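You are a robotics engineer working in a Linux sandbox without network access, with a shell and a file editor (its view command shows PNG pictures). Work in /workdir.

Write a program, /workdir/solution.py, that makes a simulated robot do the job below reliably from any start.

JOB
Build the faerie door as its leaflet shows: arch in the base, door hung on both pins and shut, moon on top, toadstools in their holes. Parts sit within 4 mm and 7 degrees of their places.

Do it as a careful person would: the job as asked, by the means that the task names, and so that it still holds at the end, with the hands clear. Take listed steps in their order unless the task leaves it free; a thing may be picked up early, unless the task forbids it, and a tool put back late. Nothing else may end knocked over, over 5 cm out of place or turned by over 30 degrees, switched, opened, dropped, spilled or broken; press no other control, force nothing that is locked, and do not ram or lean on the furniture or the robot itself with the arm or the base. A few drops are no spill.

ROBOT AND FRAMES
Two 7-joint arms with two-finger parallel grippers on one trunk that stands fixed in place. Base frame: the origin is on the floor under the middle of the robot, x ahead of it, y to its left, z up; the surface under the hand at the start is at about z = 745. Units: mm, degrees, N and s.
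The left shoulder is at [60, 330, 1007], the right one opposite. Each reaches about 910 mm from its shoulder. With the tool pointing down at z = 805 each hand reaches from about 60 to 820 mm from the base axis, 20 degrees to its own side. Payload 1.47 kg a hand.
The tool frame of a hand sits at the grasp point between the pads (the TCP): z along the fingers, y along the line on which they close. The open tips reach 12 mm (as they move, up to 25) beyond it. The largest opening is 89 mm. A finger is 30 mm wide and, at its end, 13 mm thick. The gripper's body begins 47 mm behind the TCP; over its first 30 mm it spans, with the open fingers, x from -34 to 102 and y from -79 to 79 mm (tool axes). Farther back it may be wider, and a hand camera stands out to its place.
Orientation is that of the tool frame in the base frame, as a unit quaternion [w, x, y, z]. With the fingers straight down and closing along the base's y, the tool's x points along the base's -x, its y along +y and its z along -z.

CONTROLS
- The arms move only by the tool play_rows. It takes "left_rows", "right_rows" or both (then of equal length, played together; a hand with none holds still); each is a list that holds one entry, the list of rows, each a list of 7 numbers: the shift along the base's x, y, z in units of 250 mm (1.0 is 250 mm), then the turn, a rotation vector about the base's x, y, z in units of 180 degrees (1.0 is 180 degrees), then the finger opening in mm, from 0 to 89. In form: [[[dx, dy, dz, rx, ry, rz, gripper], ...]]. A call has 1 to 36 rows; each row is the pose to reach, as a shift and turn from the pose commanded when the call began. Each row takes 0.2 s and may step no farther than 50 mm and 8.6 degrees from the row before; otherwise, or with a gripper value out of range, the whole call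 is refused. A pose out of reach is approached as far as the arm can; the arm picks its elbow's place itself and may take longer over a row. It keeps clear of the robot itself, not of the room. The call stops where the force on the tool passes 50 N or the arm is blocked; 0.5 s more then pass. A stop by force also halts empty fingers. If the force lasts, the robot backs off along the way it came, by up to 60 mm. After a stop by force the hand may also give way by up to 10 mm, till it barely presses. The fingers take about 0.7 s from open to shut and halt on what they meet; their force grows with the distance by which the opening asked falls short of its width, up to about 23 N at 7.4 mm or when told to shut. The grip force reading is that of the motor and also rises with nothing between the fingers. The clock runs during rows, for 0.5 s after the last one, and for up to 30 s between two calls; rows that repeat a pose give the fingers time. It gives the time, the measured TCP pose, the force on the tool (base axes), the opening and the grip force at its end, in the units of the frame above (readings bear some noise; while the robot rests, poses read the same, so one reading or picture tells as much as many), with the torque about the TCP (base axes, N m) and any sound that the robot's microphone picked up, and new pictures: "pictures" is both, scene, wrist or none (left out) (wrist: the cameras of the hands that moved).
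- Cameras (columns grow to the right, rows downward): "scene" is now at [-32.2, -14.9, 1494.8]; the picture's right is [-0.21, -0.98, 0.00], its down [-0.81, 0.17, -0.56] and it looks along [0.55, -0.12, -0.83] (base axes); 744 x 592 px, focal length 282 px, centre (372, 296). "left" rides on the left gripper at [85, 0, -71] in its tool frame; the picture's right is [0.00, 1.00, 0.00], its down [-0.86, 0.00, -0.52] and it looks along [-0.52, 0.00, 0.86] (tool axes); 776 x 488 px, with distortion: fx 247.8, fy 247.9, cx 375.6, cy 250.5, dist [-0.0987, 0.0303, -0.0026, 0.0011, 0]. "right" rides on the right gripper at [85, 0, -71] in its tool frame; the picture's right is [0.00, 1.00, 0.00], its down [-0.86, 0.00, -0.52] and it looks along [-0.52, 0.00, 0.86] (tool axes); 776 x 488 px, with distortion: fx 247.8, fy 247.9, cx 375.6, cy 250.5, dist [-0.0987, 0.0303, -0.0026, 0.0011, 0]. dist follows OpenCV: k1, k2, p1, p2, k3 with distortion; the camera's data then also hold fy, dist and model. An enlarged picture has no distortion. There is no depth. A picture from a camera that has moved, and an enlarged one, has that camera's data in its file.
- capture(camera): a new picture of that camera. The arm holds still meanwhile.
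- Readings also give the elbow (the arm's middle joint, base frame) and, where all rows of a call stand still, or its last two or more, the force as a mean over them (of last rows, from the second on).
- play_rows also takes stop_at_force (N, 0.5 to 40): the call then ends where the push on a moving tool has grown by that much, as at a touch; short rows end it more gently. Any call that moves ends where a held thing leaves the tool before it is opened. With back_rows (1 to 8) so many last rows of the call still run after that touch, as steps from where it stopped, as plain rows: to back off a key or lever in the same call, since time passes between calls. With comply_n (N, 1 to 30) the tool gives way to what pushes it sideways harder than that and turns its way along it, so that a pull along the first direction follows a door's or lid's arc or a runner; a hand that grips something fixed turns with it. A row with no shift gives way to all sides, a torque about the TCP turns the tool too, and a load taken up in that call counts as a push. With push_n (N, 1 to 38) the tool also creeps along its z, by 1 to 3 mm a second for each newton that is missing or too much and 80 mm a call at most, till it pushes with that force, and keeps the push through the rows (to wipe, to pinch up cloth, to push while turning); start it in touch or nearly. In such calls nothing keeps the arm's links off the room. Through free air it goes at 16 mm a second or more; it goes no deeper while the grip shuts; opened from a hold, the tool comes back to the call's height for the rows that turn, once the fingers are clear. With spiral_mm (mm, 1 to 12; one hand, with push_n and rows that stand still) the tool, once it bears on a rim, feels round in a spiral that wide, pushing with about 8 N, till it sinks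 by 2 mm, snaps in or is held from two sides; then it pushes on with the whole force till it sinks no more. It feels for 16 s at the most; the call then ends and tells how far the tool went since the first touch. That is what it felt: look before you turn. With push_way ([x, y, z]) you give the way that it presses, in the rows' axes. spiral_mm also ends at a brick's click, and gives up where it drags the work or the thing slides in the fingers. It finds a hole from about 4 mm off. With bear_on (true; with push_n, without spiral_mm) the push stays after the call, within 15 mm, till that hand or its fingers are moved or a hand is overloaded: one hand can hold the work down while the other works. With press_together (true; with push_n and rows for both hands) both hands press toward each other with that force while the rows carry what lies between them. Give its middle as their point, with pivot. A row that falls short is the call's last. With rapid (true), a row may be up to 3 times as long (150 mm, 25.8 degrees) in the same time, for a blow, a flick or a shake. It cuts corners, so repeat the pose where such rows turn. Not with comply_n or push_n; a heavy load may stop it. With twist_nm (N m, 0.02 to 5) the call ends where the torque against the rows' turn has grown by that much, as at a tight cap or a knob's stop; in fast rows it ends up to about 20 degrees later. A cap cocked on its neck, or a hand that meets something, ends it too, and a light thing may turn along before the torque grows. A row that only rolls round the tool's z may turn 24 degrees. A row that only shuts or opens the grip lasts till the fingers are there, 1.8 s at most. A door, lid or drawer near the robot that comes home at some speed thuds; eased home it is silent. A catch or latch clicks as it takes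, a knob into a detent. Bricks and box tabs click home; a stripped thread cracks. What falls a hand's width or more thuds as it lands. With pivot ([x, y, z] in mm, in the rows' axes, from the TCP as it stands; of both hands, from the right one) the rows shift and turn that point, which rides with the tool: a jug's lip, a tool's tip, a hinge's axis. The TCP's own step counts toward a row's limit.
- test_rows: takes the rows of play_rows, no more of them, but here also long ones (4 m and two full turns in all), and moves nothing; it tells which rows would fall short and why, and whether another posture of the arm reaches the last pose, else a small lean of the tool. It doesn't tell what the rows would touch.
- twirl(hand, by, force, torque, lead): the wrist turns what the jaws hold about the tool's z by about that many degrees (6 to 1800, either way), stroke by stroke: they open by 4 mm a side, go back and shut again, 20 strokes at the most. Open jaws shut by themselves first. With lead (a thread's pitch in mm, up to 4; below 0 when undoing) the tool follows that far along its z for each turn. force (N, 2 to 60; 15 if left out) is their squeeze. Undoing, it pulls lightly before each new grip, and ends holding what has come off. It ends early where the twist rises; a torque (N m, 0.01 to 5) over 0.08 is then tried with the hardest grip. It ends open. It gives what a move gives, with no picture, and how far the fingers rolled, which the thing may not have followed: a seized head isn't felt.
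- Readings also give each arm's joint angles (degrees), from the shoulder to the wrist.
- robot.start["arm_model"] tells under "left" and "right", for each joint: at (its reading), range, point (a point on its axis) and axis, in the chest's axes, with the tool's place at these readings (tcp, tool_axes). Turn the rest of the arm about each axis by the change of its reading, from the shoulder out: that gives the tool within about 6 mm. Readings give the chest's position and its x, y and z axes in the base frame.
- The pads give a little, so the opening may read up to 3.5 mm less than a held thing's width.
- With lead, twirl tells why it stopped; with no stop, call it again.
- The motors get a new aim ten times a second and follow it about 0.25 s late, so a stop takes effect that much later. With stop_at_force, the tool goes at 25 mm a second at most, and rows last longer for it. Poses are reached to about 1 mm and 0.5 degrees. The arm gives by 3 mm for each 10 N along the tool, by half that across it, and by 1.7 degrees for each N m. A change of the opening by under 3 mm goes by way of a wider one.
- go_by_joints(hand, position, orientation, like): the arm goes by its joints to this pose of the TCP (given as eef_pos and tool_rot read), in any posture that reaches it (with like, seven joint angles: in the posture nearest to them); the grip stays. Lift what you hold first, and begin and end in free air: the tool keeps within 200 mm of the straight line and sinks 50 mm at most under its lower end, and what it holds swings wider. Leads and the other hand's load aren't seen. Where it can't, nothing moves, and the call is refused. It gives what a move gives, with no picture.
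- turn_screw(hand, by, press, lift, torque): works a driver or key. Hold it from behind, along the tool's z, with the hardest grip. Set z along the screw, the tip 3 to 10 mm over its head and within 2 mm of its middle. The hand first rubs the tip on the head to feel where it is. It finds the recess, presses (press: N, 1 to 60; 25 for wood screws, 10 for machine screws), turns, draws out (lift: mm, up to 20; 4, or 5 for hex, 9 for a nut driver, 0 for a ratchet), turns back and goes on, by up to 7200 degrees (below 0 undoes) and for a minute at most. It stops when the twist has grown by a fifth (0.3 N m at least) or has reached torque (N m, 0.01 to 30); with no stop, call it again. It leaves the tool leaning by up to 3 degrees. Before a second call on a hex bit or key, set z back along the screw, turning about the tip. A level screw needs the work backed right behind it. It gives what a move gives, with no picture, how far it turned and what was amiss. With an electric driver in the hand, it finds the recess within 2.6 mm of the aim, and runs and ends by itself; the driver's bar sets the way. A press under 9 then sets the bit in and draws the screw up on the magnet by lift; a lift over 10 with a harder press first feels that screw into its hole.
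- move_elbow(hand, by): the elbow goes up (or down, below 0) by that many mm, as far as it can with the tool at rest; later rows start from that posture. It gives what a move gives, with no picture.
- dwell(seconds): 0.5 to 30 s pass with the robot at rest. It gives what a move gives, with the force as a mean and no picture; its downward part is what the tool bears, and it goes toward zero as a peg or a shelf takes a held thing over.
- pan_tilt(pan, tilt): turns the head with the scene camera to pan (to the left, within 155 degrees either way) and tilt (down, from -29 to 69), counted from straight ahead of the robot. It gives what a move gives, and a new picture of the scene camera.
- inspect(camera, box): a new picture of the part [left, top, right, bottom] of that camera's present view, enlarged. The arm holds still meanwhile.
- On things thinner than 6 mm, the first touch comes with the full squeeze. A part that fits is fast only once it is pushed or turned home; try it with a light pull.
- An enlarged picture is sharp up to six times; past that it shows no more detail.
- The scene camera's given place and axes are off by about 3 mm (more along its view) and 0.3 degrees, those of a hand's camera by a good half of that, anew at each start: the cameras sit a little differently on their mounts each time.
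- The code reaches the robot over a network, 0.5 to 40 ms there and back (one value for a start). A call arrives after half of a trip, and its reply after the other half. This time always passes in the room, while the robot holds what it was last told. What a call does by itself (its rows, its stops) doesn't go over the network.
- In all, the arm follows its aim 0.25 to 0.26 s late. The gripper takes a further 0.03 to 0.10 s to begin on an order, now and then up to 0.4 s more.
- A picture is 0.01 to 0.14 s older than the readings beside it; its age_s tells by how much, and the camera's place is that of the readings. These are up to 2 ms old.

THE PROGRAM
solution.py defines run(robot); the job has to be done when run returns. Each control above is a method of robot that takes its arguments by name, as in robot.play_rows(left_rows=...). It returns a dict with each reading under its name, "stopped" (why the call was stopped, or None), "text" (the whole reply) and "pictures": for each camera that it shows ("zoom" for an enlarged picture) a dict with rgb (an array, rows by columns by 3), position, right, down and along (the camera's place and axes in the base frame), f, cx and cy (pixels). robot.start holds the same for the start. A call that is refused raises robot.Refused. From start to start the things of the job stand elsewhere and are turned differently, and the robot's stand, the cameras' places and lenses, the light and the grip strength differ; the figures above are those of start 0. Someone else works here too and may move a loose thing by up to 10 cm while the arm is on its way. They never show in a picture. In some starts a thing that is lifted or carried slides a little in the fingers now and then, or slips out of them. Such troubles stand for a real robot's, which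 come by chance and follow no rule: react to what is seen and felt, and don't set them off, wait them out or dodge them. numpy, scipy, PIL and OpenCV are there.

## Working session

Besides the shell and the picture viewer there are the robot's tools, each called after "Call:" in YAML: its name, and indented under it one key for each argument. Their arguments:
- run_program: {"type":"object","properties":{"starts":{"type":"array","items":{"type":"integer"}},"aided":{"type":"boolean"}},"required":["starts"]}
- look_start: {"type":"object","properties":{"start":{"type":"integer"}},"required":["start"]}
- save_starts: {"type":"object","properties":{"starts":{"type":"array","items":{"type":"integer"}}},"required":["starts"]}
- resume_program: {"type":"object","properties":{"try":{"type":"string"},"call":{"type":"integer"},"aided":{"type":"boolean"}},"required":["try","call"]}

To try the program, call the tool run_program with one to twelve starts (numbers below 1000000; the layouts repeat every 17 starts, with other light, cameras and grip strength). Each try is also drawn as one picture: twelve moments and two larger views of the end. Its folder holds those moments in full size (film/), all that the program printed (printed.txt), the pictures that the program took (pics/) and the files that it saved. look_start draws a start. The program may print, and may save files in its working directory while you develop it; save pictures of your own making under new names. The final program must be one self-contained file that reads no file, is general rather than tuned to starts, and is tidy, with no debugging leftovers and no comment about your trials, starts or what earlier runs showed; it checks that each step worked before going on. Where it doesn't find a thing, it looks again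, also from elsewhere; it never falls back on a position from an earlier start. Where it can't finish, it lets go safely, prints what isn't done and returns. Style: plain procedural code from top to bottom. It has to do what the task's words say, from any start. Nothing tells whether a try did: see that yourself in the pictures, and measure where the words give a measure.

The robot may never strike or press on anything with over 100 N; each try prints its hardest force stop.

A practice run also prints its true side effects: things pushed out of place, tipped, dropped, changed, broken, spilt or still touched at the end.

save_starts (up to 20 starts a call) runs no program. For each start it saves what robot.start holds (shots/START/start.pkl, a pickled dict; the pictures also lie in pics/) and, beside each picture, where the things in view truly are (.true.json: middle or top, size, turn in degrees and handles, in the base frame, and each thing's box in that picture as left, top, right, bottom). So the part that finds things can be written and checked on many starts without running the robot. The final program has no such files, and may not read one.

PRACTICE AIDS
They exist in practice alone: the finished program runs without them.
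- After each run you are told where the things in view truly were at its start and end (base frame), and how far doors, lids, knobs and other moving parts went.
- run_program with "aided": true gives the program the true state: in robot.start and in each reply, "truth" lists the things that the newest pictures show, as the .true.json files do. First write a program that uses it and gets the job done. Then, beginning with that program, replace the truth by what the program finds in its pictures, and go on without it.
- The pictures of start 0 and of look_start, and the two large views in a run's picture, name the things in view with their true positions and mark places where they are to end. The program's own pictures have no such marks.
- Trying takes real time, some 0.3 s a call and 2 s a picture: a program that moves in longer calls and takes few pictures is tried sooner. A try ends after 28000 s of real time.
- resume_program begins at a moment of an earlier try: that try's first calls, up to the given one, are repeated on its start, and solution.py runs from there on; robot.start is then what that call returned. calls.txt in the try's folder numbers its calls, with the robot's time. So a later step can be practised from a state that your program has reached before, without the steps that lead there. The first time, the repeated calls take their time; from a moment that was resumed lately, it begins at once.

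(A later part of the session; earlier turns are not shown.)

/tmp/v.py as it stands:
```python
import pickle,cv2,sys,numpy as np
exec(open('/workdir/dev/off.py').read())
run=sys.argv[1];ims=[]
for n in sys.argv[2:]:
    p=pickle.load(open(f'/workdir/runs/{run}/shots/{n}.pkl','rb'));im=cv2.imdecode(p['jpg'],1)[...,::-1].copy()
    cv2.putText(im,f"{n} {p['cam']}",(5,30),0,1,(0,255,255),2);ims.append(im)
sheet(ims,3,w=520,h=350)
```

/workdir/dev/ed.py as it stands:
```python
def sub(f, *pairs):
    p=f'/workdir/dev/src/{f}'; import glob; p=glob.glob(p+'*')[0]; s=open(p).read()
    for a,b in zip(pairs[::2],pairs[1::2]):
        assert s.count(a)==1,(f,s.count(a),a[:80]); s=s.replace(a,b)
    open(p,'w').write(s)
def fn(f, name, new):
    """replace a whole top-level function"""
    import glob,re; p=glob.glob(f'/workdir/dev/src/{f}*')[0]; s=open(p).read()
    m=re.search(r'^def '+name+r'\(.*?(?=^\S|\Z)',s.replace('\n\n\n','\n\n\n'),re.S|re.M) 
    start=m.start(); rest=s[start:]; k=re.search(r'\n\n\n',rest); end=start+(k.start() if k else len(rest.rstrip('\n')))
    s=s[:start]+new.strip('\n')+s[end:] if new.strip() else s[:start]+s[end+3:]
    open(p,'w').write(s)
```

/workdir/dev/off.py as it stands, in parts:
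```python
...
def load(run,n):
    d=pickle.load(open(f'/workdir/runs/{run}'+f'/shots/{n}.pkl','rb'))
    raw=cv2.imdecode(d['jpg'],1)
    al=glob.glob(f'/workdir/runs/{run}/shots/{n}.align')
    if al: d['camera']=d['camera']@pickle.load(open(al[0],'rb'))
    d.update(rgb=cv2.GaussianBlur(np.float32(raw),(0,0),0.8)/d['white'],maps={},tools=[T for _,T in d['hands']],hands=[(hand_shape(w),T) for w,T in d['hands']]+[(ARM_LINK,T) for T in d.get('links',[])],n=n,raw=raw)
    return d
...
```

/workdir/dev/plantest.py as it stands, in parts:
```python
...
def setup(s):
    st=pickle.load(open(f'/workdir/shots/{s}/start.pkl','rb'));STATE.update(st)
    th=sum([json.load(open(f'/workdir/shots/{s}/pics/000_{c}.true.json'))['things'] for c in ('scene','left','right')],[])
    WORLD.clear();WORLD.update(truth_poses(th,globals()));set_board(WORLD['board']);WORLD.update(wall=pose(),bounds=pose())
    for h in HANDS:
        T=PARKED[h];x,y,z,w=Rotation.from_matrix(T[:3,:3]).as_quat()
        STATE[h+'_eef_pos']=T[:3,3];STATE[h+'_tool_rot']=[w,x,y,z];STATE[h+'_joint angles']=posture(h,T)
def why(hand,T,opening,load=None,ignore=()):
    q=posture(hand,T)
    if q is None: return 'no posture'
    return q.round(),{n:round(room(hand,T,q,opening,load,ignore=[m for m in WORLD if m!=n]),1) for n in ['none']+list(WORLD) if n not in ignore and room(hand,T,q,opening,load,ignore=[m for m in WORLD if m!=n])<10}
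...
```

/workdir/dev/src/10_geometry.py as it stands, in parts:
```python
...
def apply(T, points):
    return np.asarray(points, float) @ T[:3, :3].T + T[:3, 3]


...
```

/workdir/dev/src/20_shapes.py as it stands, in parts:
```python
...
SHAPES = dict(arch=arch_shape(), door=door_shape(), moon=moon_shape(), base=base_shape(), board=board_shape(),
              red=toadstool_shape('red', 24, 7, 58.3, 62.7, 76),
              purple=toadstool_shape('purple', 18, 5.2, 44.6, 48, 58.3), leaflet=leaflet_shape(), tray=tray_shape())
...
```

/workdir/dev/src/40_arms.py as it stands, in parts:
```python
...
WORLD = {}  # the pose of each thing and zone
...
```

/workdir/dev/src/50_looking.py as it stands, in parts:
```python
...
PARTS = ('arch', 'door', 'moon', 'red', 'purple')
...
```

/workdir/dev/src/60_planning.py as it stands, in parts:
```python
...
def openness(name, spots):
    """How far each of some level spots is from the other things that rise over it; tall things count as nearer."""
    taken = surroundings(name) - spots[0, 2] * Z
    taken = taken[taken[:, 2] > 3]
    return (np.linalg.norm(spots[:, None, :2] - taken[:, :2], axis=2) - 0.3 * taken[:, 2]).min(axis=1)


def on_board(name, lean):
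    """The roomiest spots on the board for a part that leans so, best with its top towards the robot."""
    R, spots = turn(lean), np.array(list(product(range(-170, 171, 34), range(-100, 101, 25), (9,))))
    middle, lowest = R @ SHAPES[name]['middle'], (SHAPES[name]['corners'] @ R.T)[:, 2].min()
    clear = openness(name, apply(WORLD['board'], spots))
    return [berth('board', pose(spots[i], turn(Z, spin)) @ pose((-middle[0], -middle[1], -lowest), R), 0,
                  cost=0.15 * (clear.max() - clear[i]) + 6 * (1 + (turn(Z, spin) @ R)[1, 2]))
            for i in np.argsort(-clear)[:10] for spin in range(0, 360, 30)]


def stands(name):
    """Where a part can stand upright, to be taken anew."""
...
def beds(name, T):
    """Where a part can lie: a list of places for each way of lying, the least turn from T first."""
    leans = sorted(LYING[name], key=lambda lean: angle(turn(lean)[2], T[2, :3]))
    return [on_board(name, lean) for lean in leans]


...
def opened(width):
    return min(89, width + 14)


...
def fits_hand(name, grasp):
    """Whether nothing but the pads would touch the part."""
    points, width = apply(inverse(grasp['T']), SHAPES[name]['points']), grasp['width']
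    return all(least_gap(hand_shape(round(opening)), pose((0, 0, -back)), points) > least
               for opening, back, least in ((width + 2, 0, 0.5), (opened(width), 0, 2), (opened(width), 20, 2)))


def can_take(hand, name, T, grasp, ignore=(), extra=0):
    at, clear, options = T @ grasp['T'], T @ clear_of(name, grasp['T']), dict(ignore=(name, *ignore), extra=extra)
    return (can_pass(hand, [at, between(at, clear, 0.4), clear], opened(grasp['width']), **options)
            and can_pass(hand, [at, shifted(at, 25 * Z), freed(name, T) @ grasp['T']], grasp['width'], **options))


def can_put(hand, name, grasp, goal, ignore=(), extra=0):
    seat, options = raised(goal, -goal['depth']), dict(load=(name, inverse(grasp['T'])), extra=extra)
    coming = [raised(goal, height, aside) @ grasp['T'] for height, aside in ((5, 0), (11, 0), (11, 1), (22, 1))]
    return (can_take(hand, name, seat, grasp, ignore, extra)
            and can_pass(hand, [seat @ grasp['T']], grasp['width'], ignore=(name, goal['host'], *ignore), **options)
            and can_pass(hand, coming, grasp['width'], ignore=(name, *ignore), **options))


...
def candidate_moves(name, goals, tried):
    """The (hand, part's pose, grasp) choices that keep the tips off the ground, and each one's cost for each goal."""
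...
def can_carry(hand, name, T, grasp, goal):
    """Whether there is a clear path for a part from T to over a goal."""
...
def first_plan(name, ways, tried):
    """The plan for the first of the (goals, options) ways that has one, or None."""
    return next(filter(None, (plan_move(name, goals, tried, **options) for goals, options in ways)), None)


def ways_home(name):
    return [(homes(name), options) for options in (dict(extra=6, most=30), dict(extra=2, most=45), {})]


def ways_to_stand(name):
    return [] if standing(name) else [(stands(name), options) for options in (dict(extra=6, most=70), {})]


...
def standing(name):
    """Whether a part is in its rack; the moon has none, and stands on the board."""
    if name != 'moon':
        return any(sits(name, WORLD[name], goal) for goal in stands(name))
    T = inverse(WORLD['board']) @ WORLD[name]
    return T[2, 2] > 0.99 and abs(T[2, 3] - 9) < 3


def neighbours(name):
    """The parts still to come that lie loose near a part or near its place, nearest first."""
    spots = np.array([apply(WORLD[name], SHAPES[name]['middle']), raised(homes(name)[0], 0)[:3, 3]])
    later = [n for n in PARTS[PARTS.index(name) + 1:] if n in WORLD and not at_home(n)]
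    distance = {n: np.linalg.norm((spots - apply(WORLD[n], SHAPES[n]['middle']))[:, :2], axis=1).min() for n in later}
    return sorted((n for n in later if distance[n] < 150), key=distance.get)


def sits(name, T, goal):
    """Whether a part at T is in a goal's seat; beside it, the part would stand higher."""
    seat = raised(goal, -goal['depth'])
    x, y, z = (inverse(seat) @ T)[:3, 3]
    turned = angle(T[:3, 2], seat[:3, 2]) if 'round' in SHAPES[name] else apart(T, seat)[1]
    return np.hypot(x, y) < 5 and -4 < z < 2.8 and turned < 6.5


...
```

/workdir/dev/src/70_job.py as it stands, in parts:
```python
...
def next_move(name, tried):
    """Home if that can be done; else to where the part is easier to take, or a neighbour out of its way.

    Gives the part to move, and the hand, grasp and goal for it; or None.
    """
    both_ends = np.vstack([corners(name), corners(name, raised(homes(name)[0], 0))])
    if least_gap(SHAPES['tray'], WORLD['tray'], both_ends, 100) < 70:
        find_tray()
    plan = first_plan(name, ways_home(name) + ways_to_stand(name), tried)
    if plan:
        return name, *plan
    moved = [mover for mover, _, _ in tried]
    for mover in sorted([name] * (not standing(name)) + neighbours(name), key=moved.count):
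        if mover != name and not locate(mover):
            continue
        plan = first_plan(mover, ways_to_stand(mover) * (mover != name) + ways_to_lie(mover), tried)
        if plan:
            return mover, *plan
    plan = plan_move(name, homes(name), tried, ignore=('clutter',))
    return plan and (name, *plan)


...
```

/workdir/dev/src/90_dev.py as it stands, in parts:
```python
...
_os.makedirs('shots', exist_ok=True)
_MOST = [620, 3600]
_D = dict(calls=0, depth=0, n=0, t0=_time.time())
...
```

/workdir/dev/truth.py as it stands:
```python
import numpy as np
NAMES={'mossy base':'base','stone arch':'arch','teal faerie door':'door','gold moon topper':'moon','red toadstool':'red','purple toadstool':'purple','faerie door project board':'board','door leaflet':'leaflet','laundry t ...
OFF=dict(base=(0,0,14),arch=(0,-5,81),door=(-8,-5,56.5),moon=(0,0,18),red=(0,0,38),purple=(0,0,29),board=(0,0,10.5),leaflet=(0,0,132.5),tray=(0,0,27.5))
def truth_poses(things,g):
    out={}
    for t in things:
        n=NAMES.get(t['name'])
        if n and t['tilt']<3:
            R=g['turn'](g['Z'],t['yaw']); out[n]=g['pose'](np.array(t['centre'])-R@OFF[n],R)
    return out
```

```bash
cd /workdir; grep -E '^(148|190|222|273|308|346|194|226|278|312) ' runs/056_start211/log.txt | grep -E 'measure arch' | cut -c1-150; cat > /tmp/e.py <<'E'
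exec(open('/workdir/dev/ed.py').read())
sub('60','''    """The roomiest spots on the board for a part that leans so, best with its top towards the robot."""
''','''    """The roomiest spots on the board for a part that leans so, best with its top towards the robot.

    A part that can roll is also best kept far from the table's front edge.
    """
''','''    clear = openness(name, apply(WORLD['board'], spots))
''','''    clear = openness(name, apply(WORLD['board'], spots)) + 0.3 * spots[:, 1] * ('round' in SHAPES[name])
''','''def sits(name''','''def hinders(other, name, tried):
    """Whether there would be a way to move a part if another one were not there."""
    place = WORLD.pop(other)
    plan = first_plan(name, ways_home(name)[-1:] + ways_to_stand(name)[-1:], tried)
    WORLD[other] = place
    return bool(plan)


def sits(name''')
sub('70','''    moved = [mover for mover, _, _ in tried]
    for mover in sorted([name] * (not standing(name)) + neighbours(name), key=moved.count):
''','''    moved, movers = [mover for mover, _, _ in tried], [name] * (not standing(name)) + neighbours(name)
    for mover in sorted(movers, key=lambda n: moved.count(n) + 1.5 * (n != name and not hinders(n, name, tried))):
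''')
sub('90','_MOST = [620, 3600]','_MOST = [1000, 3600]')
E
python3 /tmp/e.py
```

```text
148  378s    measure arch [#48,#49] <372.9,82.0,761.6 yaw30.7 z(0.510,-0.860,0.00)> sure 0.71 moved [0.4 0.2] 
148  378s    measure arch [#48,#49] <373.0,81.9,761.7 yaw-149.4 z(0.510,-0.860,0.00)> sure 0.71 moved [0.3 0.5] 
194  462s    measure arch [#73,#74] <373.0,81.7,762.3 yaw-149.3 z(0.510,-0.860,-0.00)> sure 0.76 moved [0.6 0.2] 
194  462s    measure arch [#73,#74] <372.9,81.7,762.2 yaw30.7 z(0.511,-0.860,0.00)> sure 0.74 moved [0.5 0.2] 
226  526s    measure arch [#85,#86] <373.1,82.1,762.9 yaw30.6 z(0.509,-0.861,-0.00)> sure 0.67 moved [0.9 0.5] 
226  526s    measure arch [#85,#86] <373.2,82.0,762.8 yaw-149.5 z(0.508,-0.861,-0.01)> sure 0.69 moved [0.8 0.5] 
278  604s    measure arch [#109,#110] <372.6,82.3,762.0 yaw30.8 z(0.512,-0.859,0.00)> sure 0.66 moved [1.1 0.8] 
278  604s    measure arch [#109,#110] <372.7,82.2,762.0 yaw-149.2 z(0.512,-0.859,0.00)> sure 0.70 moved [1.  0.7] 
312  660s    measure arch [#121,#122] <373.4,82.8,762.3 yaw-149.5 z(0.508,-0.861,-0.00)> sure 0.73 moved [1.  0.4] 
312  660s    measure arch [#121,#122] <373.3,82.9,762.2 yaw30.6 z(0.508,-0.861,0.00)> sure 0.73 moved [0.9 0.5] 
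```

```bash
cd /workdir; cat > /tmp/g.py <<'E'
import sys; sys.argv=['x']
exec(open('/workdir/dev/plantest.py').read().split("if __name__")[0])
setup(1000)
for n in (49,74,86,110,122):
    w=pickle.load(open(f'/workdir/runs/056_start211/shots/{n}.pkl','rb'))['world']
    WORLD.clear();WORLD.update(w)
    t=time.time()
    print(n,{k:WORLD[k][:3,3].round().tolist() for k in PARTS},{o:hinders(o,'arch',[]) for o in neighbours('arch')},round(time.time()-t))
E
python3 /tmp/g.py; python3 /tmp/v.py 056_start211 45 48 49
```

```text
49 {'arch': [373.0, 82.0, 762.0], 'door': [477.0, 140.0, 753.0], 'moon': [346.0, 112.0, 745.0], 'red': [479.0, 55.0, 753.0], 'purple': [381.0, -123.0, 753.0]} {'red': False, 'moon': False, 'purple': False, 'door': False} 3
74 {'arch': [373.0, 82.0, 762.0], 'door': [477.0, 140.0, 753.0], 'moon': [346.0, 112.0, 745.0], 'red': [421.0, -92.0, 752.0], 'purple': [381.0, -123.0, 753.0]} {'red': True, 'moon': True, 'purple': True, 'door': True} 6
86 {'arch': [373.0, 82.0, 762.0], 'door': [477.0, 140.0, 753.0], 'moon': [518.0, 45.0, 755.0], 'red': [421.0, -92.0, 752.0], 'purple': [381.0, -123.0, 753.0]} {'red': False, 'moon': False, 'purple': False, 'door': False} 3
110 {'arch': [373.0, 82.0, 763.0], 'door': [477.0, 140.0, 753.0], 'moon': [518.0, 45.0, 755.0], 'red': [421.0, -92.0, 752.0], 'purple': [421.0, -160.0, 753.0]} {'red': False, 'moon': False, 'door': False} 2
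122 {'arch': [373.0, 82.0, 762.0], 'door': [414.0, 126.0, 757.0], 'moon': [518.0, 45.0, 755.0], 'red': [421.0, -92.0, 752.0], 'purple': [421.0, -160.0, 753.0]} {'red': True, 'moon': True} 2
```

View /tmp/a.png

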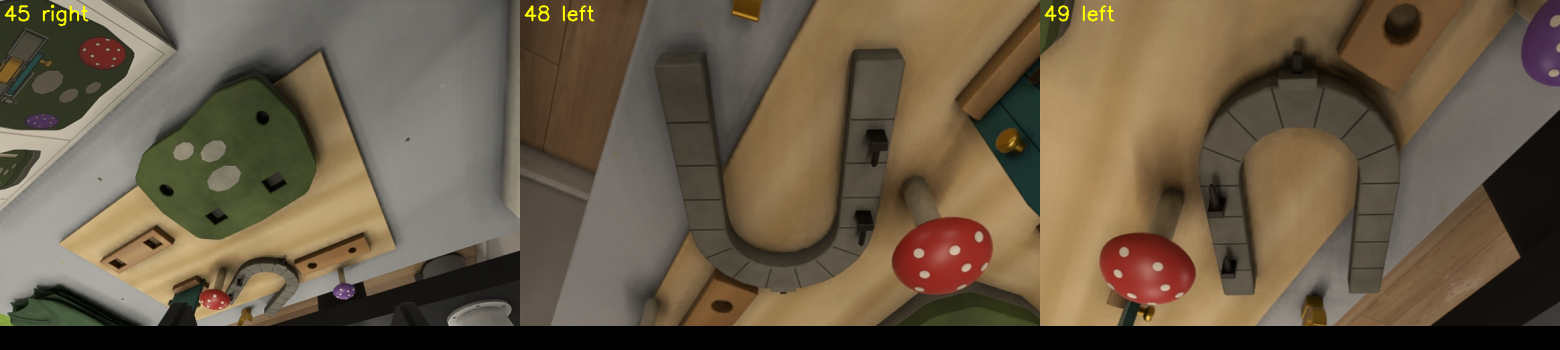

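```bash
cd /workdir; cat > /tmp/g.py <<'E'
import sys; sys.argv=['x']
exec(open('/workdir/dev/plantest.py').read().split("if __name__")[0])
from collections import Counter
setup(1000)
for n in (74,86):
    w=pickle.load(open(f'/workdir/runs/056_start211/shots/{n}.pkl','rb'))['world']
    WORLD.clear();WORLD.update(w)
    for goals in (stands('arch'),beds('arch',WORLD['arch'])[0]):
        ch,co=candidate_moves('arch',goals,[])
        k=0
        for row in np.argsort(co.min(axis=1)):
            h,T,g=ch[row]
            if co[row].min()>500 or not fits_hand('arch',g): continue
            tk=can_take(h,'arch',T,g)
            best=np.argsort(co[row])[:3]
            pt=[can_put(h,'arch',g,goals[c]) for c in best]
            k+=1
            if k<=9: print(n,len(goals),h,g['kind'],round(co[row].min()),tk,pt, '' if tk else why(h,T@g['T'],opened(g['width']),ignore=('arch',)), [can_carry(h,'arch',T,g,goals[c]) for c,p in zip(best,pt) if p and tk])
        print(k)
E
python3 /tmp/g.py
```

```text
74 2 right (1, 50, 180) 90 False [False, False] (array([  33.,   19.,    0.,  131.,   61.,   47., -138.]), {'table': np.float64(9.3), 'board': np.float64(0.5), 'red': np.float64(-16.9)}) []
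74 2 right (1, 50, 0) 90 False [False, False] (array([ 33.,  19.,   0., 131.,  61.,  47.,  42.]), {'table': np.float64(9.3), 'board': np.float64(-0.5), 'red': np.float64(-17.7)}) []
74 2 right (1, 50, 180) 90 False [False, False] (array([  30.,   19.,    0.,  131.,   59.,   48., -138.]), {'board': np.float64(1.4), 'red': np.float64(-16.4)}) []
74 2 right (1, 50, 0) 90 False [False, False] (array([ 30.,  19.,   0., 131.,  59.,  48.,  42.]), {'board': np.float64(0.4), 'purple': np.float64(9.5), 'red': np.float64(-17.2)}) []
74 2 right (1, 40, 0) 90 False [False, False] (array([ 27.,  23.,   0., 129.,  66.,  56.,  34.]), {'table': np.float64(0.5), 'board': np.float64(-5.3), 'purple': np.float64(5.0), 'red': np.float64(-16.6)}) []
74 2 right (1, 40, 180) 90 False [True, False] (array([  27.,   23.,    0.,  129.,   66.,   56., -146.]), {'table': np.float64(10.0), 'board': np.float64(1.2), 'purple': np.float64(7.0), 'red': np.float64(-16.9)}) []
74 2 right (1, 40, 180) 91 False [True, False] (array([  27.,   23.,    0.,  129.,   66.,   57., -146.]), {'table': np.float64(9.5), 'board': np.float64(0.7), 'purple': np.float64(3.0), 'red': np.float64(-16.9)}) []
74 2 right (1, 40, 0) 91 False [False, False] (array([ 27.,  23.,   0., 129.,  66.,  57.,  34.]), {'table': np.float64(0.0), 'board': np.float64(-6.0), 'purple': np.float64(1.0), 'red': np.float64(-17.7)}) []
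74 2 right (1, 60, 0) 92 False [False, False] (array([ 36.,  16.,   0., 133.,  51.,  40.,  53.]), {'board': np.float64(2.0), 'red': np.float64(-17.7)}) []
96
74 120 left (1, 90, 0) 31 True [False, False, False]  []
74 120 left (1, 90, 180) 31 False [False, False, False] no posture []
74 120 right (1, 90, 0) 31 True [False, False, False]  []
74 120 right (1, 90, 180) 31 True [False, False, False]  []
74 120 left (1, 90, 0) 31 True [False, False, False]  []
74 120 left (1, 90, 180) 31 False [False, False, False] no posture []
74 120 right (1, 90, 0) 32 True [False, False, False]  []
74 120 right (1, 90, 180) 32 True [False, False, False]  []
74 120 right (2, 90, 180) 33 False [False, False, False] (array([ 45.,  28.,   0., 112.,  -0.,  40., -75.]), {'board': np.float64(3.0), 'door': np.float64(-2.8)}) []
200
86 2 right (2, -40, 0) 75 False [False, False] (array([  27.,   25.,    0.,  129.,   66.,   56., -148.]), {'table': np.float64(0.2), 'board': np.float64(-5.1), 'purple': np.float64(-4.2), 'red': np.float64(-22.9)}) []
86 2 right (2, -40, 180) 75 False [False, False] (array([ 27.,  25.,   0., 129.,  66.,  56.,  32.]), {'table': np.float64(-9.4), 'board': np.float64(-5.0), 'purple': np.float64(-5.9), 'red': np.float64(-24.9)}) []
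86 2 right (1, -50, 180) 76 False [False, False] (array([ 30.,  33.,   0., 111.,  55.,  52.,  48.]), {'table': np.float64(-1.5), 'board': np.float64(-4.2), 'base': np.float64(9.5), 'red': np.float64(8.6), 'moon': np.float64(-0.1)}) []
86 2 right (1, -50, 0) 76 False [False, False] (array([  30.,   33.,    0.,  111.,   55.,   52., -132.]), {'table': np.float64(-1.5), 'board': np.float64(-3.9), 'red': np.float64(8.7), 'moon': np.float64(-0.1)}) []
86 2 right (2, -50, 180) 76 False [False, False] (array([ 31.,  21.,   0., 131.,  61.,  47.,  40.]), {'table': np.float64(-2.0), 'board': np.float64(-5.7), 'purple': np.float64(6.6), 'red': np.float64(-15.9)}) []
86 2 right (2, -50, 0) 76 False [False, False] (array([  31.,   21.,    0.,  131.,   61.,   47., -140.]), {'table': np.float64(-2.0), 'board': np.float64(-3.1), 'purple': np.float64(8.6), 'red': np.float64(-16.9)}) []
86 2 right (2, -50, 0) 76 False [False, False] (array([  32.,   20.,    0.,  131.,   61.,   47., -140.]), {'table': np.float64(1.2), 'board': np.float64(-5.1), 'red': np.float64(-16.8)}) []
86 2 right (2, -50, 180) 76 False [False, False] (array([ 32.,  20.,   0., 131.,  61.,  47.,  40.]), {'table': np.float64(1.2), 'board': np.float64(-6.4), 'red': np.float64(-17.4)}) []
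86 2 left (1, -50, 180) 77 False [False, False] (array([ 42.,  50.,   0.,  77., -11.,  91., -13.]), {'table': np.float64(-1.5), 'board': np.float64(-4.2), 'base': np.float64(9.5), 'red': np.float64(8.6), 'moon': np.float64(-0.1)}) []
64
86 120 right (1, -90, 180) 25 False [False, False, False] (array([ 45.,  28.,   0., 112.,  -0.,  39., 104.]), {'table': np.float64(8.4), 'board': np.float64(-0.6), 'door': np.float64(-2.5)}) []
86 120 left (1, -90, 180) 25 False [False, True, False] (array([ 36.,  19.,   0., 127.,  -1.,  33., -23.]), {'table': np.float64(8.4), 'board': np.float64(-0.6), 'door': np.float64(-2.5)}) []
86 120 right (1, -90, 0) 25 False [False, True, False] (array([ 45.,  28.,   0., 112.,  -0.,  39., -76.]), {'table': np.float64(8.4), 'board': np.float64(-0.6), 'door': np.float64(-2.7)}) []
86 120 left (1, -90, 0) 25 False [False, True, False] (array([ 36.,  19.,   0., 127.,  -1.,  33., 157.]), {'table': np.float64(8.4), 'board': np.float64(-0.6), 'door': np.float64(-2.7)}) []
86 120 right (1, -90, 180) 26 False [False, False, False] (array([ 44.,  28.,   0., 113.,  -0.,  39., 104.]), {'table': np.float64(8.4), 'board': np.float64(-0.5), 'door': np.float64(0.9)}) []
86 120 left (1, -90, 180) 26 False [False, True, False] (array([ 36.,  20.,   0., 126.,  -1.,  34., -22.]), {'table': np.float64(8.4), 'board': np.float64(-0.5), 'door': np.float64(0.9)}) []
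86 120 right (1, -90, 0) 26 False [False, True, False] (array([ 44.,  28.,   0., 113.,  -0.,  39., -76.]), {'table': np.float64(8.4), 'board': np.float64(-0.5), 'door': np.float64(-0.6)}) []
86 120 left (1, -90, 0) 26 False [False, True, False] (array([ 36.,  20.,   0., 126.,  -1.,  34., 158.]), {'table': np.float64(8.4), 'board': np.float64(-0.5), 'door': np.float64(-0.6)}) []
86 120 left (2, -90, 0) 28 False [False, True, False] no posture []
184
```

```bash
cd /workdir; ls; cat dev/mk.sh; wc -l dev/src/*; awk 'length>120' dev/src/[1-7]*
```

```text
__pycache__
dev
pics
runs
shots
solution.py
start0
#!/bin/bash
cd /workdir
if [ "$1" = final ]; then cat dev/src/[1-7]*.py > solution.py; else cat dev/src/[1-9]*.py "$@" > solution.py; fi
python3 -m py_compile solution.py && wc -l solution.py
   167 dev/src/10_geometry.py
   122 dev/src/20_shapes.py
   262 dev/src/30_vision.py
   377 dev/src/40_arms.py
   430 dev/src/50_looking.py
   355 dev/src/60_planning.py
   419 dev/src/70_job.py
   105 dev/src/90_dev.py
  2237 total
```

```bash
cd /workdir; diff -r dev/src_bak_055 dev/src; cat dev/judge.py
```

```text
diff -r dev/src_bak_055/60_planning.py dev/src/60_planning.py
77c77,80
<     """The roomiest spots on the board for a part that leans so, best with its top towards the robot."""
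---
>     """The roomiest spots on the board for a part that leans so, best with its top towards the robot.
> 
>     A part that can roll is also best kept far from the table's front edge.
>     """
80c83
<     clear = openness(name, apply(WORLD['board'], spots))
---
>     clear = openness(name, apply(WORLD['board'], spots)) + 0.3 * spots[:, 1] * ('round' in SHAPES[name])
317a321,328
> 
> 
> def hinders(other, name, tried):
>     """Whether there would be a way to move a part if another one were not there."""
>     place = WORLD.pop(other)
>     plan = first_plan(name, ways_home(name)[-1:] + ways_to_stand(name)[-1:], tried)
>     WORLD[other] = place
>     return bool(plan)
diff -r dev/src_bak_055/70_job.py dev/src/70_job.py
297,298c297,298
<     moved = [mover for mover, _, _ in tried]
<     for mover in sorted([name] * (not standing(name)) + neighbours(name), key=moved.count):
---
>     moved, movers = [mover for mover, _, _ in tried], [name] * (not standing(name)) + neighbours(name)
>     for mover in sorted(movers, key=lambda n: moved.count(n) + 1.5 * (n != name and not hinders(n, name, tried))):
diff -r dev/src_bak_055/90_dev.py dev/src/90_dev.py
7c7
< _MOST = [620, 3600]
---
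> _MOST = [1000, 3600]
"""each input line: start, base x y yaw, arch x y z yaw, door x y z yaw, moon x y z yaw, red x y z, purple x y z"""
import sys,numpy as np
P=dict(arch=(0,25.7,848),door=(-7.9,14.65,842),moon=(0,32,938),red=(68,-26,805),purple=(-73.9,-28,796))
for l in sys.stdin:
    v=[float(w) for w in l.split()]
    if not v: continue
    s,bx,by,a=v[:4];v=v[4:];c,si=np.cos(np.radians(a)),np.sin(np.radians(a));out=[];ok=True
    for n,(x,y,z) in P.items():
        p,v=v[:3],v[3:];d=np.linalg.norm(np.array(p)-(bx+c*x-si*y,by+si*x+c*y,z));t=0
        if n in('arch','door','moon'):
            m=180 if n=='moon' else 360;t=(v[0]-a+m/2)%m-m/2;v=v[1:]
        out.append(f'{n} {d:.1f}mm {t:+.0f}d');ok&=d<4 and abs(t)<7
    print(int(s),'OK ' if ok else 'BAD',' | '.join(out))
```

```bash
cd /workdir; cat dev/src/10_geometry.py dev/src/20_shapes.py
```

```text
"""Builds the faerie door: arch, door, moon, toadstools, in the leaflet's order.

Every part has a shape model. Parts are found by colour, measured by fitting the model's
edges to pictures, and measured again in the hand just before they are lowered into place.
Poses are 4 x 4 matrices in the base frame; lengths are in mm and angles in degrees.
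"""
from functools import lru_cache
from heapq import heappop, heappush
from itertools import islice, product

import cv2
import numpy as np
from scipy.spatial import ConvexHull
from scipy.spatial.transform import Rotation

X, Y, Z = np.eye(3)
RANDOM = np.random.default_rng(0)


# ---------------------------------------------------------------- poses

def turn(axis, degrees=1.0):
    return cv2.Rodrigues(np.asarray(axis, float) * np.radians(degrees))[0]


def turn_vector(R):
    return Rotation.from_matrix(R).as_rotvec(degrees=True)


def pose(p=(0, 0, 0), R=np.eye(3)):
    T = np.eye(4)
    T[:3, :3], T[:3, 3] = R, p
    return T


def inverse(T):
    return pose(-T[:3, :3].T @ T[:3, 3], T[:3, :3].T)


def apply(T, points):
    return np.asarray(points, float) @ T[:3, :3].T + T[:3, 3]


def shifted(T, by):
    return pose(T[:3, 3] + by, T[:3, :3])


def upright(T):
    return pose(T[:3, 3], turn(Z, np.degrees(np.arctan2(T[1, 0], T[0, 0]))))


def between(A, B, share):
    spin = turn(turn_vector(B[:3, :3] @ A[:3, :3].T), share)
    return pose(A[:3, 3] + share * (B[:3, 3] - A[:3, 3]), spin @ A[:3, :3])


def unit(v):
    return v / (np.linalg.norm(v, axis=-1, keepdims=True) + 1e-12)


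def angle(a, b):
    return np.degrees(np.arccos(np.clip(unit(a) @ unit(b), -1, 1)))


def apart(A, B):
    """Distance and angle between two poses."""
    return np.linalg.norm(A[:3, 3] - B[:3, 3]), np.linalg.norm(turn_vector(A[:3, :3] @ B[:3, :3].T))


# ---------------------------------------------------------------- shape models

PAINTS = ['plain', 'stone', 'teal', 'gold', 'red', 'purple', 'moss', 'wood', 'iron', 'cream', 'paper', 'ink', 'table']


def solid(points, paint='plain'):
    """A convex piece."""
    hull = ConvexHull(np.array(points, float))
    planes = hull.equations[np.unique(hull.equations.round(3) + 0.0, axis=0, return_index=True)[1]]
    return dict(hull=hull, planes=planes, paint=PAINTS.index(paint))


def block(xs, ys, zs, paint='plain'):
    return solid(list(product(xs, ys, zs)), paint)


def slab(outline, ys, paint):
    """An outline in x and z, drawn out along y."""
    return solid([(x, y, z) for x, z in outline for y in ys], paint)


def arc(x, y, radius, first=0, last=360, sides=16):
    a = np.radians(np.linspace(first, last, sides + 1))
    return np.c_[np.cos(a), np.sin(a)] * radius + (x, y)


def lathe(x, y, profile, paint, sides=16):
    """A profile of (radius, z), turned about an upright axis."""
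    return solid([(u, v, z) for r, z in profile for u, v in arc(x, y, r, sides=sides)[:-1]], paint)


def band(outer, inner, half, bevel, paint):
    """The strip between two lines in x and z, 2 * half thick, with bevelled edges."""
    sections = [[(x, side * y, z) for p, q in (ends, ends[::-1]) for side in (-1, 1)
                 for (x, z), y in ((p, half - bevel), (p + (q - p) * min(bevel / np.linalg.norm(q - p), 0.3), half))]
                for ends in np.stack([outer, inner], axis=1)]
    return [solid(a + b, paint) for a, b in zip(sections, sections[1:])]


def oblong(x, y, width, depth):
    return np.array([(-1, -1), (1, -1), (1, 1), (-1, 1), (-1, -1)]) * (width / 2, depth / 2) + (x, y)


def patch(outline, z, paint):
    """Edges round a hole or spot (outline anticlockwise) in a level face of the given paint."""
    points = np.array([(x, y, z) for x, y in outline])
    return [(a, b, Z, Z, np.cross(Z, unit(b - a)), PAINTS.index(paint)) for a, b in zip(points, points[1:])]


def gaps(shape, points):
    """About how far each point lies outside a shape; below 0 inside it."""
    beyond = points @ shape['planes'][:, :3].T + shape['planes'][:, 3]
    return np.maximum.reduceat(beyond, shape['starts'], axis=1).min(axis=1)


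def least_gap(shape, T, points, most=30.0):
    """The smallest gap between a shape at T and any of the points, counted up to most."""
    local = apply(inverse(T), points)
    near = ((local > shape['box'][0] - most) & (local < shape['box'][1] + most)).all(axis=1)
    return min(most, gaps(shape, local[near]).min()) if near.any() else most


def make_shape(solids, patches=(), step=2.0, skin_step=4.0):
    """Joins convex pieces, and spreads sample points over their skin and along their edges."""
    shape = dict(planes=np.vstack([s['planes'] for s in solids]), solids=solids,
                 starts=np.cumsum([0] + [len(s['planes']) for s in solids[:-1]]),
                 corners=np.vstack([s['hull'].points for s in solids]))
    edges, skin = [], []
    for piece in solids:
        hull = piece['hull']
        normals, facets = hull.equations[:, :3], hull.points[hull.simplices]
        for i, k in product(range(len(normals)), range(3)):
            j = hull.neighbors[i, k]
            if j > i and normals[i] @ normals[j] < 0.9999:
                a, b = np.delete(facets[i], k, axis=0)
                edges.append((a, b, normals[i], normals[j], unit(normals[i] + normals[j]), piece['paint']))
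        areas = np.linalg.norm(np.cross(facets[:, 1] - facets[:, 0], facets[:, 2] - facets[:, 0]), axis=1)
        pick = RANDOM.choice(len(areas), int(hull.area / skin_step ** 2) + 1, p=areas / areas.sum())
        points = np.einsum('ni,nij->nj', RANDOM.dirichlet([1, 1, 1], len(pick)), facets[pick])
        skin.append(np.c_[points, normals[pick], np.full(len(pick), piece['paint'])])
    samples = []
    for a, b, n1, n2, out, paint in edges + list(patches):
        count = max(1, round(np.linalg.norm(b - a) / step))
        samples += [[*(a + (b - a) * (i + 0.5) / count), *unit(b - a), *n1, *n2, *out, paint] for i in range(count)]
    samples, skin = np.array(samples), RANDOM.permutation(np.vstack(skin))
    at, n1, n2 = samples[:, :3], samples[:, 6:9], samples[:, 9:12]
    bare = (gaps(shape, at + 0.1 * n1 - 0.05 * n2) > 0) & (gaps(shape, at + 0.1 * n2 - 0.05 * n1) > 0)
    shape['edges'] = samples[bare | (n1 == n2).all(axis=1)]
    shape['skin'] = skin[gaps(shape, skin[:, :3] + 0.1 * skin[:, 3:6]) > 0]
    shape['box'] = shape['corners'].min(axis=0), shape['corners'].max(axis=0)
    shape['points'] = np.vstack([np.unique(shape['corners'].round(1), axis=0),
                                 RANDOM.permutation(shape['edges'])[:400, :3], shape['skin'][:300, :3]])
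    shape['paint'] = solids[0]['paint']
    shape['middle'] = shape['skin'][shape['skin'][:, 6] == shape['paint'], :3].mean(axis=0)
    shape['radius'] = np.linalg.norm(shape['corners'] - shape['middle'], axis=1).max()
    return shape


# In a part's own frame x points to the right, y to the back and z up from its foot.
HINGE_ON_ARCH = np.array([-47.0, -16.45, 18])
HINGE_ON_DOOR = np.array([-47.1, -4.1, 0])


def arch_shape():
    x, y, _ = HINGE_ON_ARCH
    outer, inner = ([(r, 0), *arc(0, 94.3, r, 0, 180, 14), (-r, 0)] for r in (56, 34.1))
    solids = band(outer, inner, 8, 1, 'stone')
    solids += [block((-8.8, 8.8), (-8, 8), (148, 153), 'stone'), block((-2.4, 2.4), (-2.4, 2.4), (153, 161.5), 'iron')]
    for ledge, tip in ((36, 47.1), (86, 101.2)):
        solids += [block((x - 4.4, x + 4.4), (y - 4.3, -8), (ledge - 4.3, ledge), 'iron'),
                   lathe(x, y, [(1.9, ledge), (1.9, tip - 2), (0.7, tip)], 'iron', 8)]
    return make_shape(solids)


def door_shape():
    x, y, _ = HINGE_ON_DOOR
    solids = [slab([(-37, 0), (37, 0), *arc(0, 76, 37, 0, 180, 12)], (-2.9, 2.9), 'teal')]
    for z in (22, 72):
        solids += [block((x + 4, 8), (-5, -2.9), (z - 3, z + 3), 'iron'),
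                   lathe(x, y, [(5.95, z - 4), (5.95, z + 4)], 'iron')]
    knob = lathe(27.1, 48, [(5, 9), (5, 12), (3, 13)], 'gold', 12)['hull'].points
    return make_shape(solids + [solid(knob @ turn(X, 90).T, 'gold')], step=1.5, skin_step=2)


def moon_shape():
    solids = band(arc(0, 29.85, 20.05, 164, 376, 14), arc(0, 39.1, 18.4, 189, 351, 14), 5.5, 0.8, 'gold')
    return make_shape(solids + [block((-8.95, 8.95), (-6.95, 6.95), (0, 10.9), 'gold')], step=1, skin_step=2)


def toadstool_shape(paint, radius, stem, neck, rim, top):
    cap = [(0.93 * radius, neck), *arc(0, rim, (radius, top - rim), 0, 78, 6), (0.1, top)]
    stalk = [(stem - 0.8, 0), (stem, 0.8), (stem, neck)]
    shape = make_shape([lathe(0, 0, cap, paint, 24), lathe(0, 0, stalk, 'cream', 12)], step=1.5, skin_step=2.5)
    return dict(shape, round=True)


def base_shape():
    left = [(-49.7, -65.8), (-82.6, -57.2), (-89, -51.5), (-100.7, -11.6), (-96.1, 37.7), (-91.2, 46.2), (-71, 63)]
    right = [(51.8, -66.7), (86.6, -54), (91.1, -47.5), (99.9, -8), (94.6, 40.8), (92, 47.3), (70, 63.9)]
    solids = [solid([(k * x, k * y, z) for x, y in half + [(0, -61.8), (0, 68)] for k, z in layers], paint)
              for paint, layers in (('moss', ((1, 13), (1, 27), (0.985, 28))), ('plain', ((1, 0), (1, 13))))
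              for half in (left, right)]
    holes = [oblong(-45, 32, 23.2, 17.3), oblong(45, 32, 23.2, 17.3), arc(-73.9, -28, 5.8), arc(68, -26, 7.6)]
    stones = [arc(-0.1, -2, (22.9, 12.7), sides=9), arc(-12.1, -29.9, (16.1, 8.95), sides=9),
              arc(13.9, -45.9, (13.4, 7.45), sides=9)]
    patches = [e for hole in holes for e in patch(hole, 27.2, 'moss')]
    patches += [e for stone in stones for e in patch(stone, 28.8, 'moss')]
    return make_shape(solids, patches, step=3, skin_step=8)


def board_shape():
    racks = [((-198, -62), (53, 87)), ((-158, -96.5), (-56, -43.7)), ((-158, -96.5), (-36.4, -24.3)),
             ((75, 195), (-112, -78.4))]
    solids = [block((-230, 230), (-140, 140), (0, 9), 'wood')] + [block(xs, ys, (9, 21), 'wood') for xs, ys in racks]
    holes = [arc(100, -95.2, 7.8), arc(170, -95.2, 5.9)]
    shape = make_shape(solids, [e for hole in holes for e in patch(hole, 21, 'wood')], step=5, skin_step=16)
    around = [(x, y, 0, *Z, PAINTS.index('table')) for x in range(-275, 276, 10) for y in range(-185, 186, 10)
              if abs(x) > 235 or abs(y) > 145]
    return dict(shape, skin=RANDOM.permutation(np.vstack([shape['skin'], around])), backdrop=True)


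def leaflet_shape():
    """The leaning sheet on its stand, with its darkest prints."""
    sheet = pose((0, -91, 2), turn(X, -27))
    prints = [((-192, -105), (180, 208)), ((62, 188), (22, 106)), ((-75, 22), (16, 46)), ((-55, -6), (46, 104)),
              ((35, 68), (192, 230))]
    solids = [slab([(-210, 0), (210, 0), (-210, 298), (210, 298)], (0, 4), 'paper')]
    solids += [block(us, (-0.3, 0), vs, 'ink') for us, vs in prints]
    solids = [solid(apply(sheet, piece['hull'].points), PAINTS[piece['paint']]) for piece in solids]
    stand = solid([(x, y, z) for x in (-205, 205) for y, z in ((-86, 0), (97, 0), (46, 255))])
    shape = make_shape(solids + [stand], step=8, skin_step=12)
    front = shape['skin'][shape['skin'][:, 3:6] @ sheet[:3, 1] < -0.9]
    ink = front[front[:, 6] == PAINTS.index('ink')]
    return dict(shape, skin=RANDOM.permutation(np.vstack([front] + [ink] * 4)))


def tray_shape():
    """The laundry tray, and the shirt heaped in it."""
    tub = [(x, y, z) for inset, z in ((10, 0), (0, 55)) for x, y in oblong(0, 0, 230 - inset, 300 - inset)]
    shirt = lathe(8, 8, [(92, 55), (80, 85), (45, 115)], 'purple')
    shape = make_shape([solid(tub, 'cream'), shirt], step=8, skin_step=14)
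    return dict(shape, edges=shape['edges'][shape['edges'][:, 15] == shape['paint']])


SHAPES = dict(arch=arch_shape(), door=door_shape(), moon=moon_shape(), base=base_shape(), board=board_shape(),
              red=toadstool_shape('red', 24, 7, 58.3, 62.7, 76),
              purple=toadstool_shape('purple', 18, 5.2, 44.6, 48, 58.3), leaflet=leaflet_shape(), tray=tray_shape())
ARM_LINK = make_shape([lathe(0, 0, [(65, -50), (65, 400)], 'plain', 8)], step=500, skin_step=200)

# Room to keep out of. The table, the clutter to the left of the board and the space over things not yet found are
# placed by the board, and the wall by the tray; the bounds (the far left, the robot's stands) are in the base frame.
ZONES = dict(table=[block((-900, 900), (-900, 900), (-300, 0))], unknown=[block((-330, 330), (-600, 600), (0, 190))],
             clutter=[block((-300, 300), (325, 900), (0, 55))], wall=[block((-500, 1500), (-900, -540), (0, 2000))],
             bounds=[block((-500, 1500), (540, 900), (0, 2000))]
             + [lathe(x, y, [(r, 0), (r, top)], 'plain', 8)
                for x, y, r, top in ((60, 330, 85, 1070), (60, -330, 85, 1070), (-20, 0, 70, 1600))])
SHAPES.update({name: make_shape(solids, step=500, skin_step=200) for name, solids in ZONES.items()})


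def fingertip(opening):
    """How far the fingertips reach beyond the TCP; they swing on links."""
    return np.sqrt(55 ** 2 - (opening / 2 - 9) ** 2) - 30.3


@lru_cache(maxsize=None)
def hand_shape(opening):
    """Fingers, links, body, wrist and camera, in the tool frame."""
    tip, solids = fingertip(opening), []
    for side in (-1, 1):
        y = side * (opening / 2 + np.array([0, 6, 13, 16, 31]))
        pad = [(-16, tip - 40), (16, tip - 40), (16, tip - 2.5), (13.5, tip), (-13.5, tip), (-16, tip - 2.5)]
        solids += [slab(pad, y[[0, 1]], 'plain'), block((-10, 10), y[[1, 2]], (tip - 40, tip - 7)),
                   solid([(x, v, tip + z) for x in (-15, 15) for v, z in
                          ((y[0], -40), (y[3], -40), (y[4], -60), (y[4], -68), (y[0], -68))])]
    solids += [block((-32, 34), (-54, 54), (-150, -47)), block((-9, 9), (-86, 86), (-100, -43)),
               block((-60, -32), (-20, 20), (-150, -78)), lathe(0, 0, [(48, -250), (48, -150)], 'plain', 8),
               slab([(70, -74), (98, -61), (108, -88), (34, -140), (34, -110)], (-15, 15), 'plain')]
    return make_shape(solids, step=6, skin_step=14)
```

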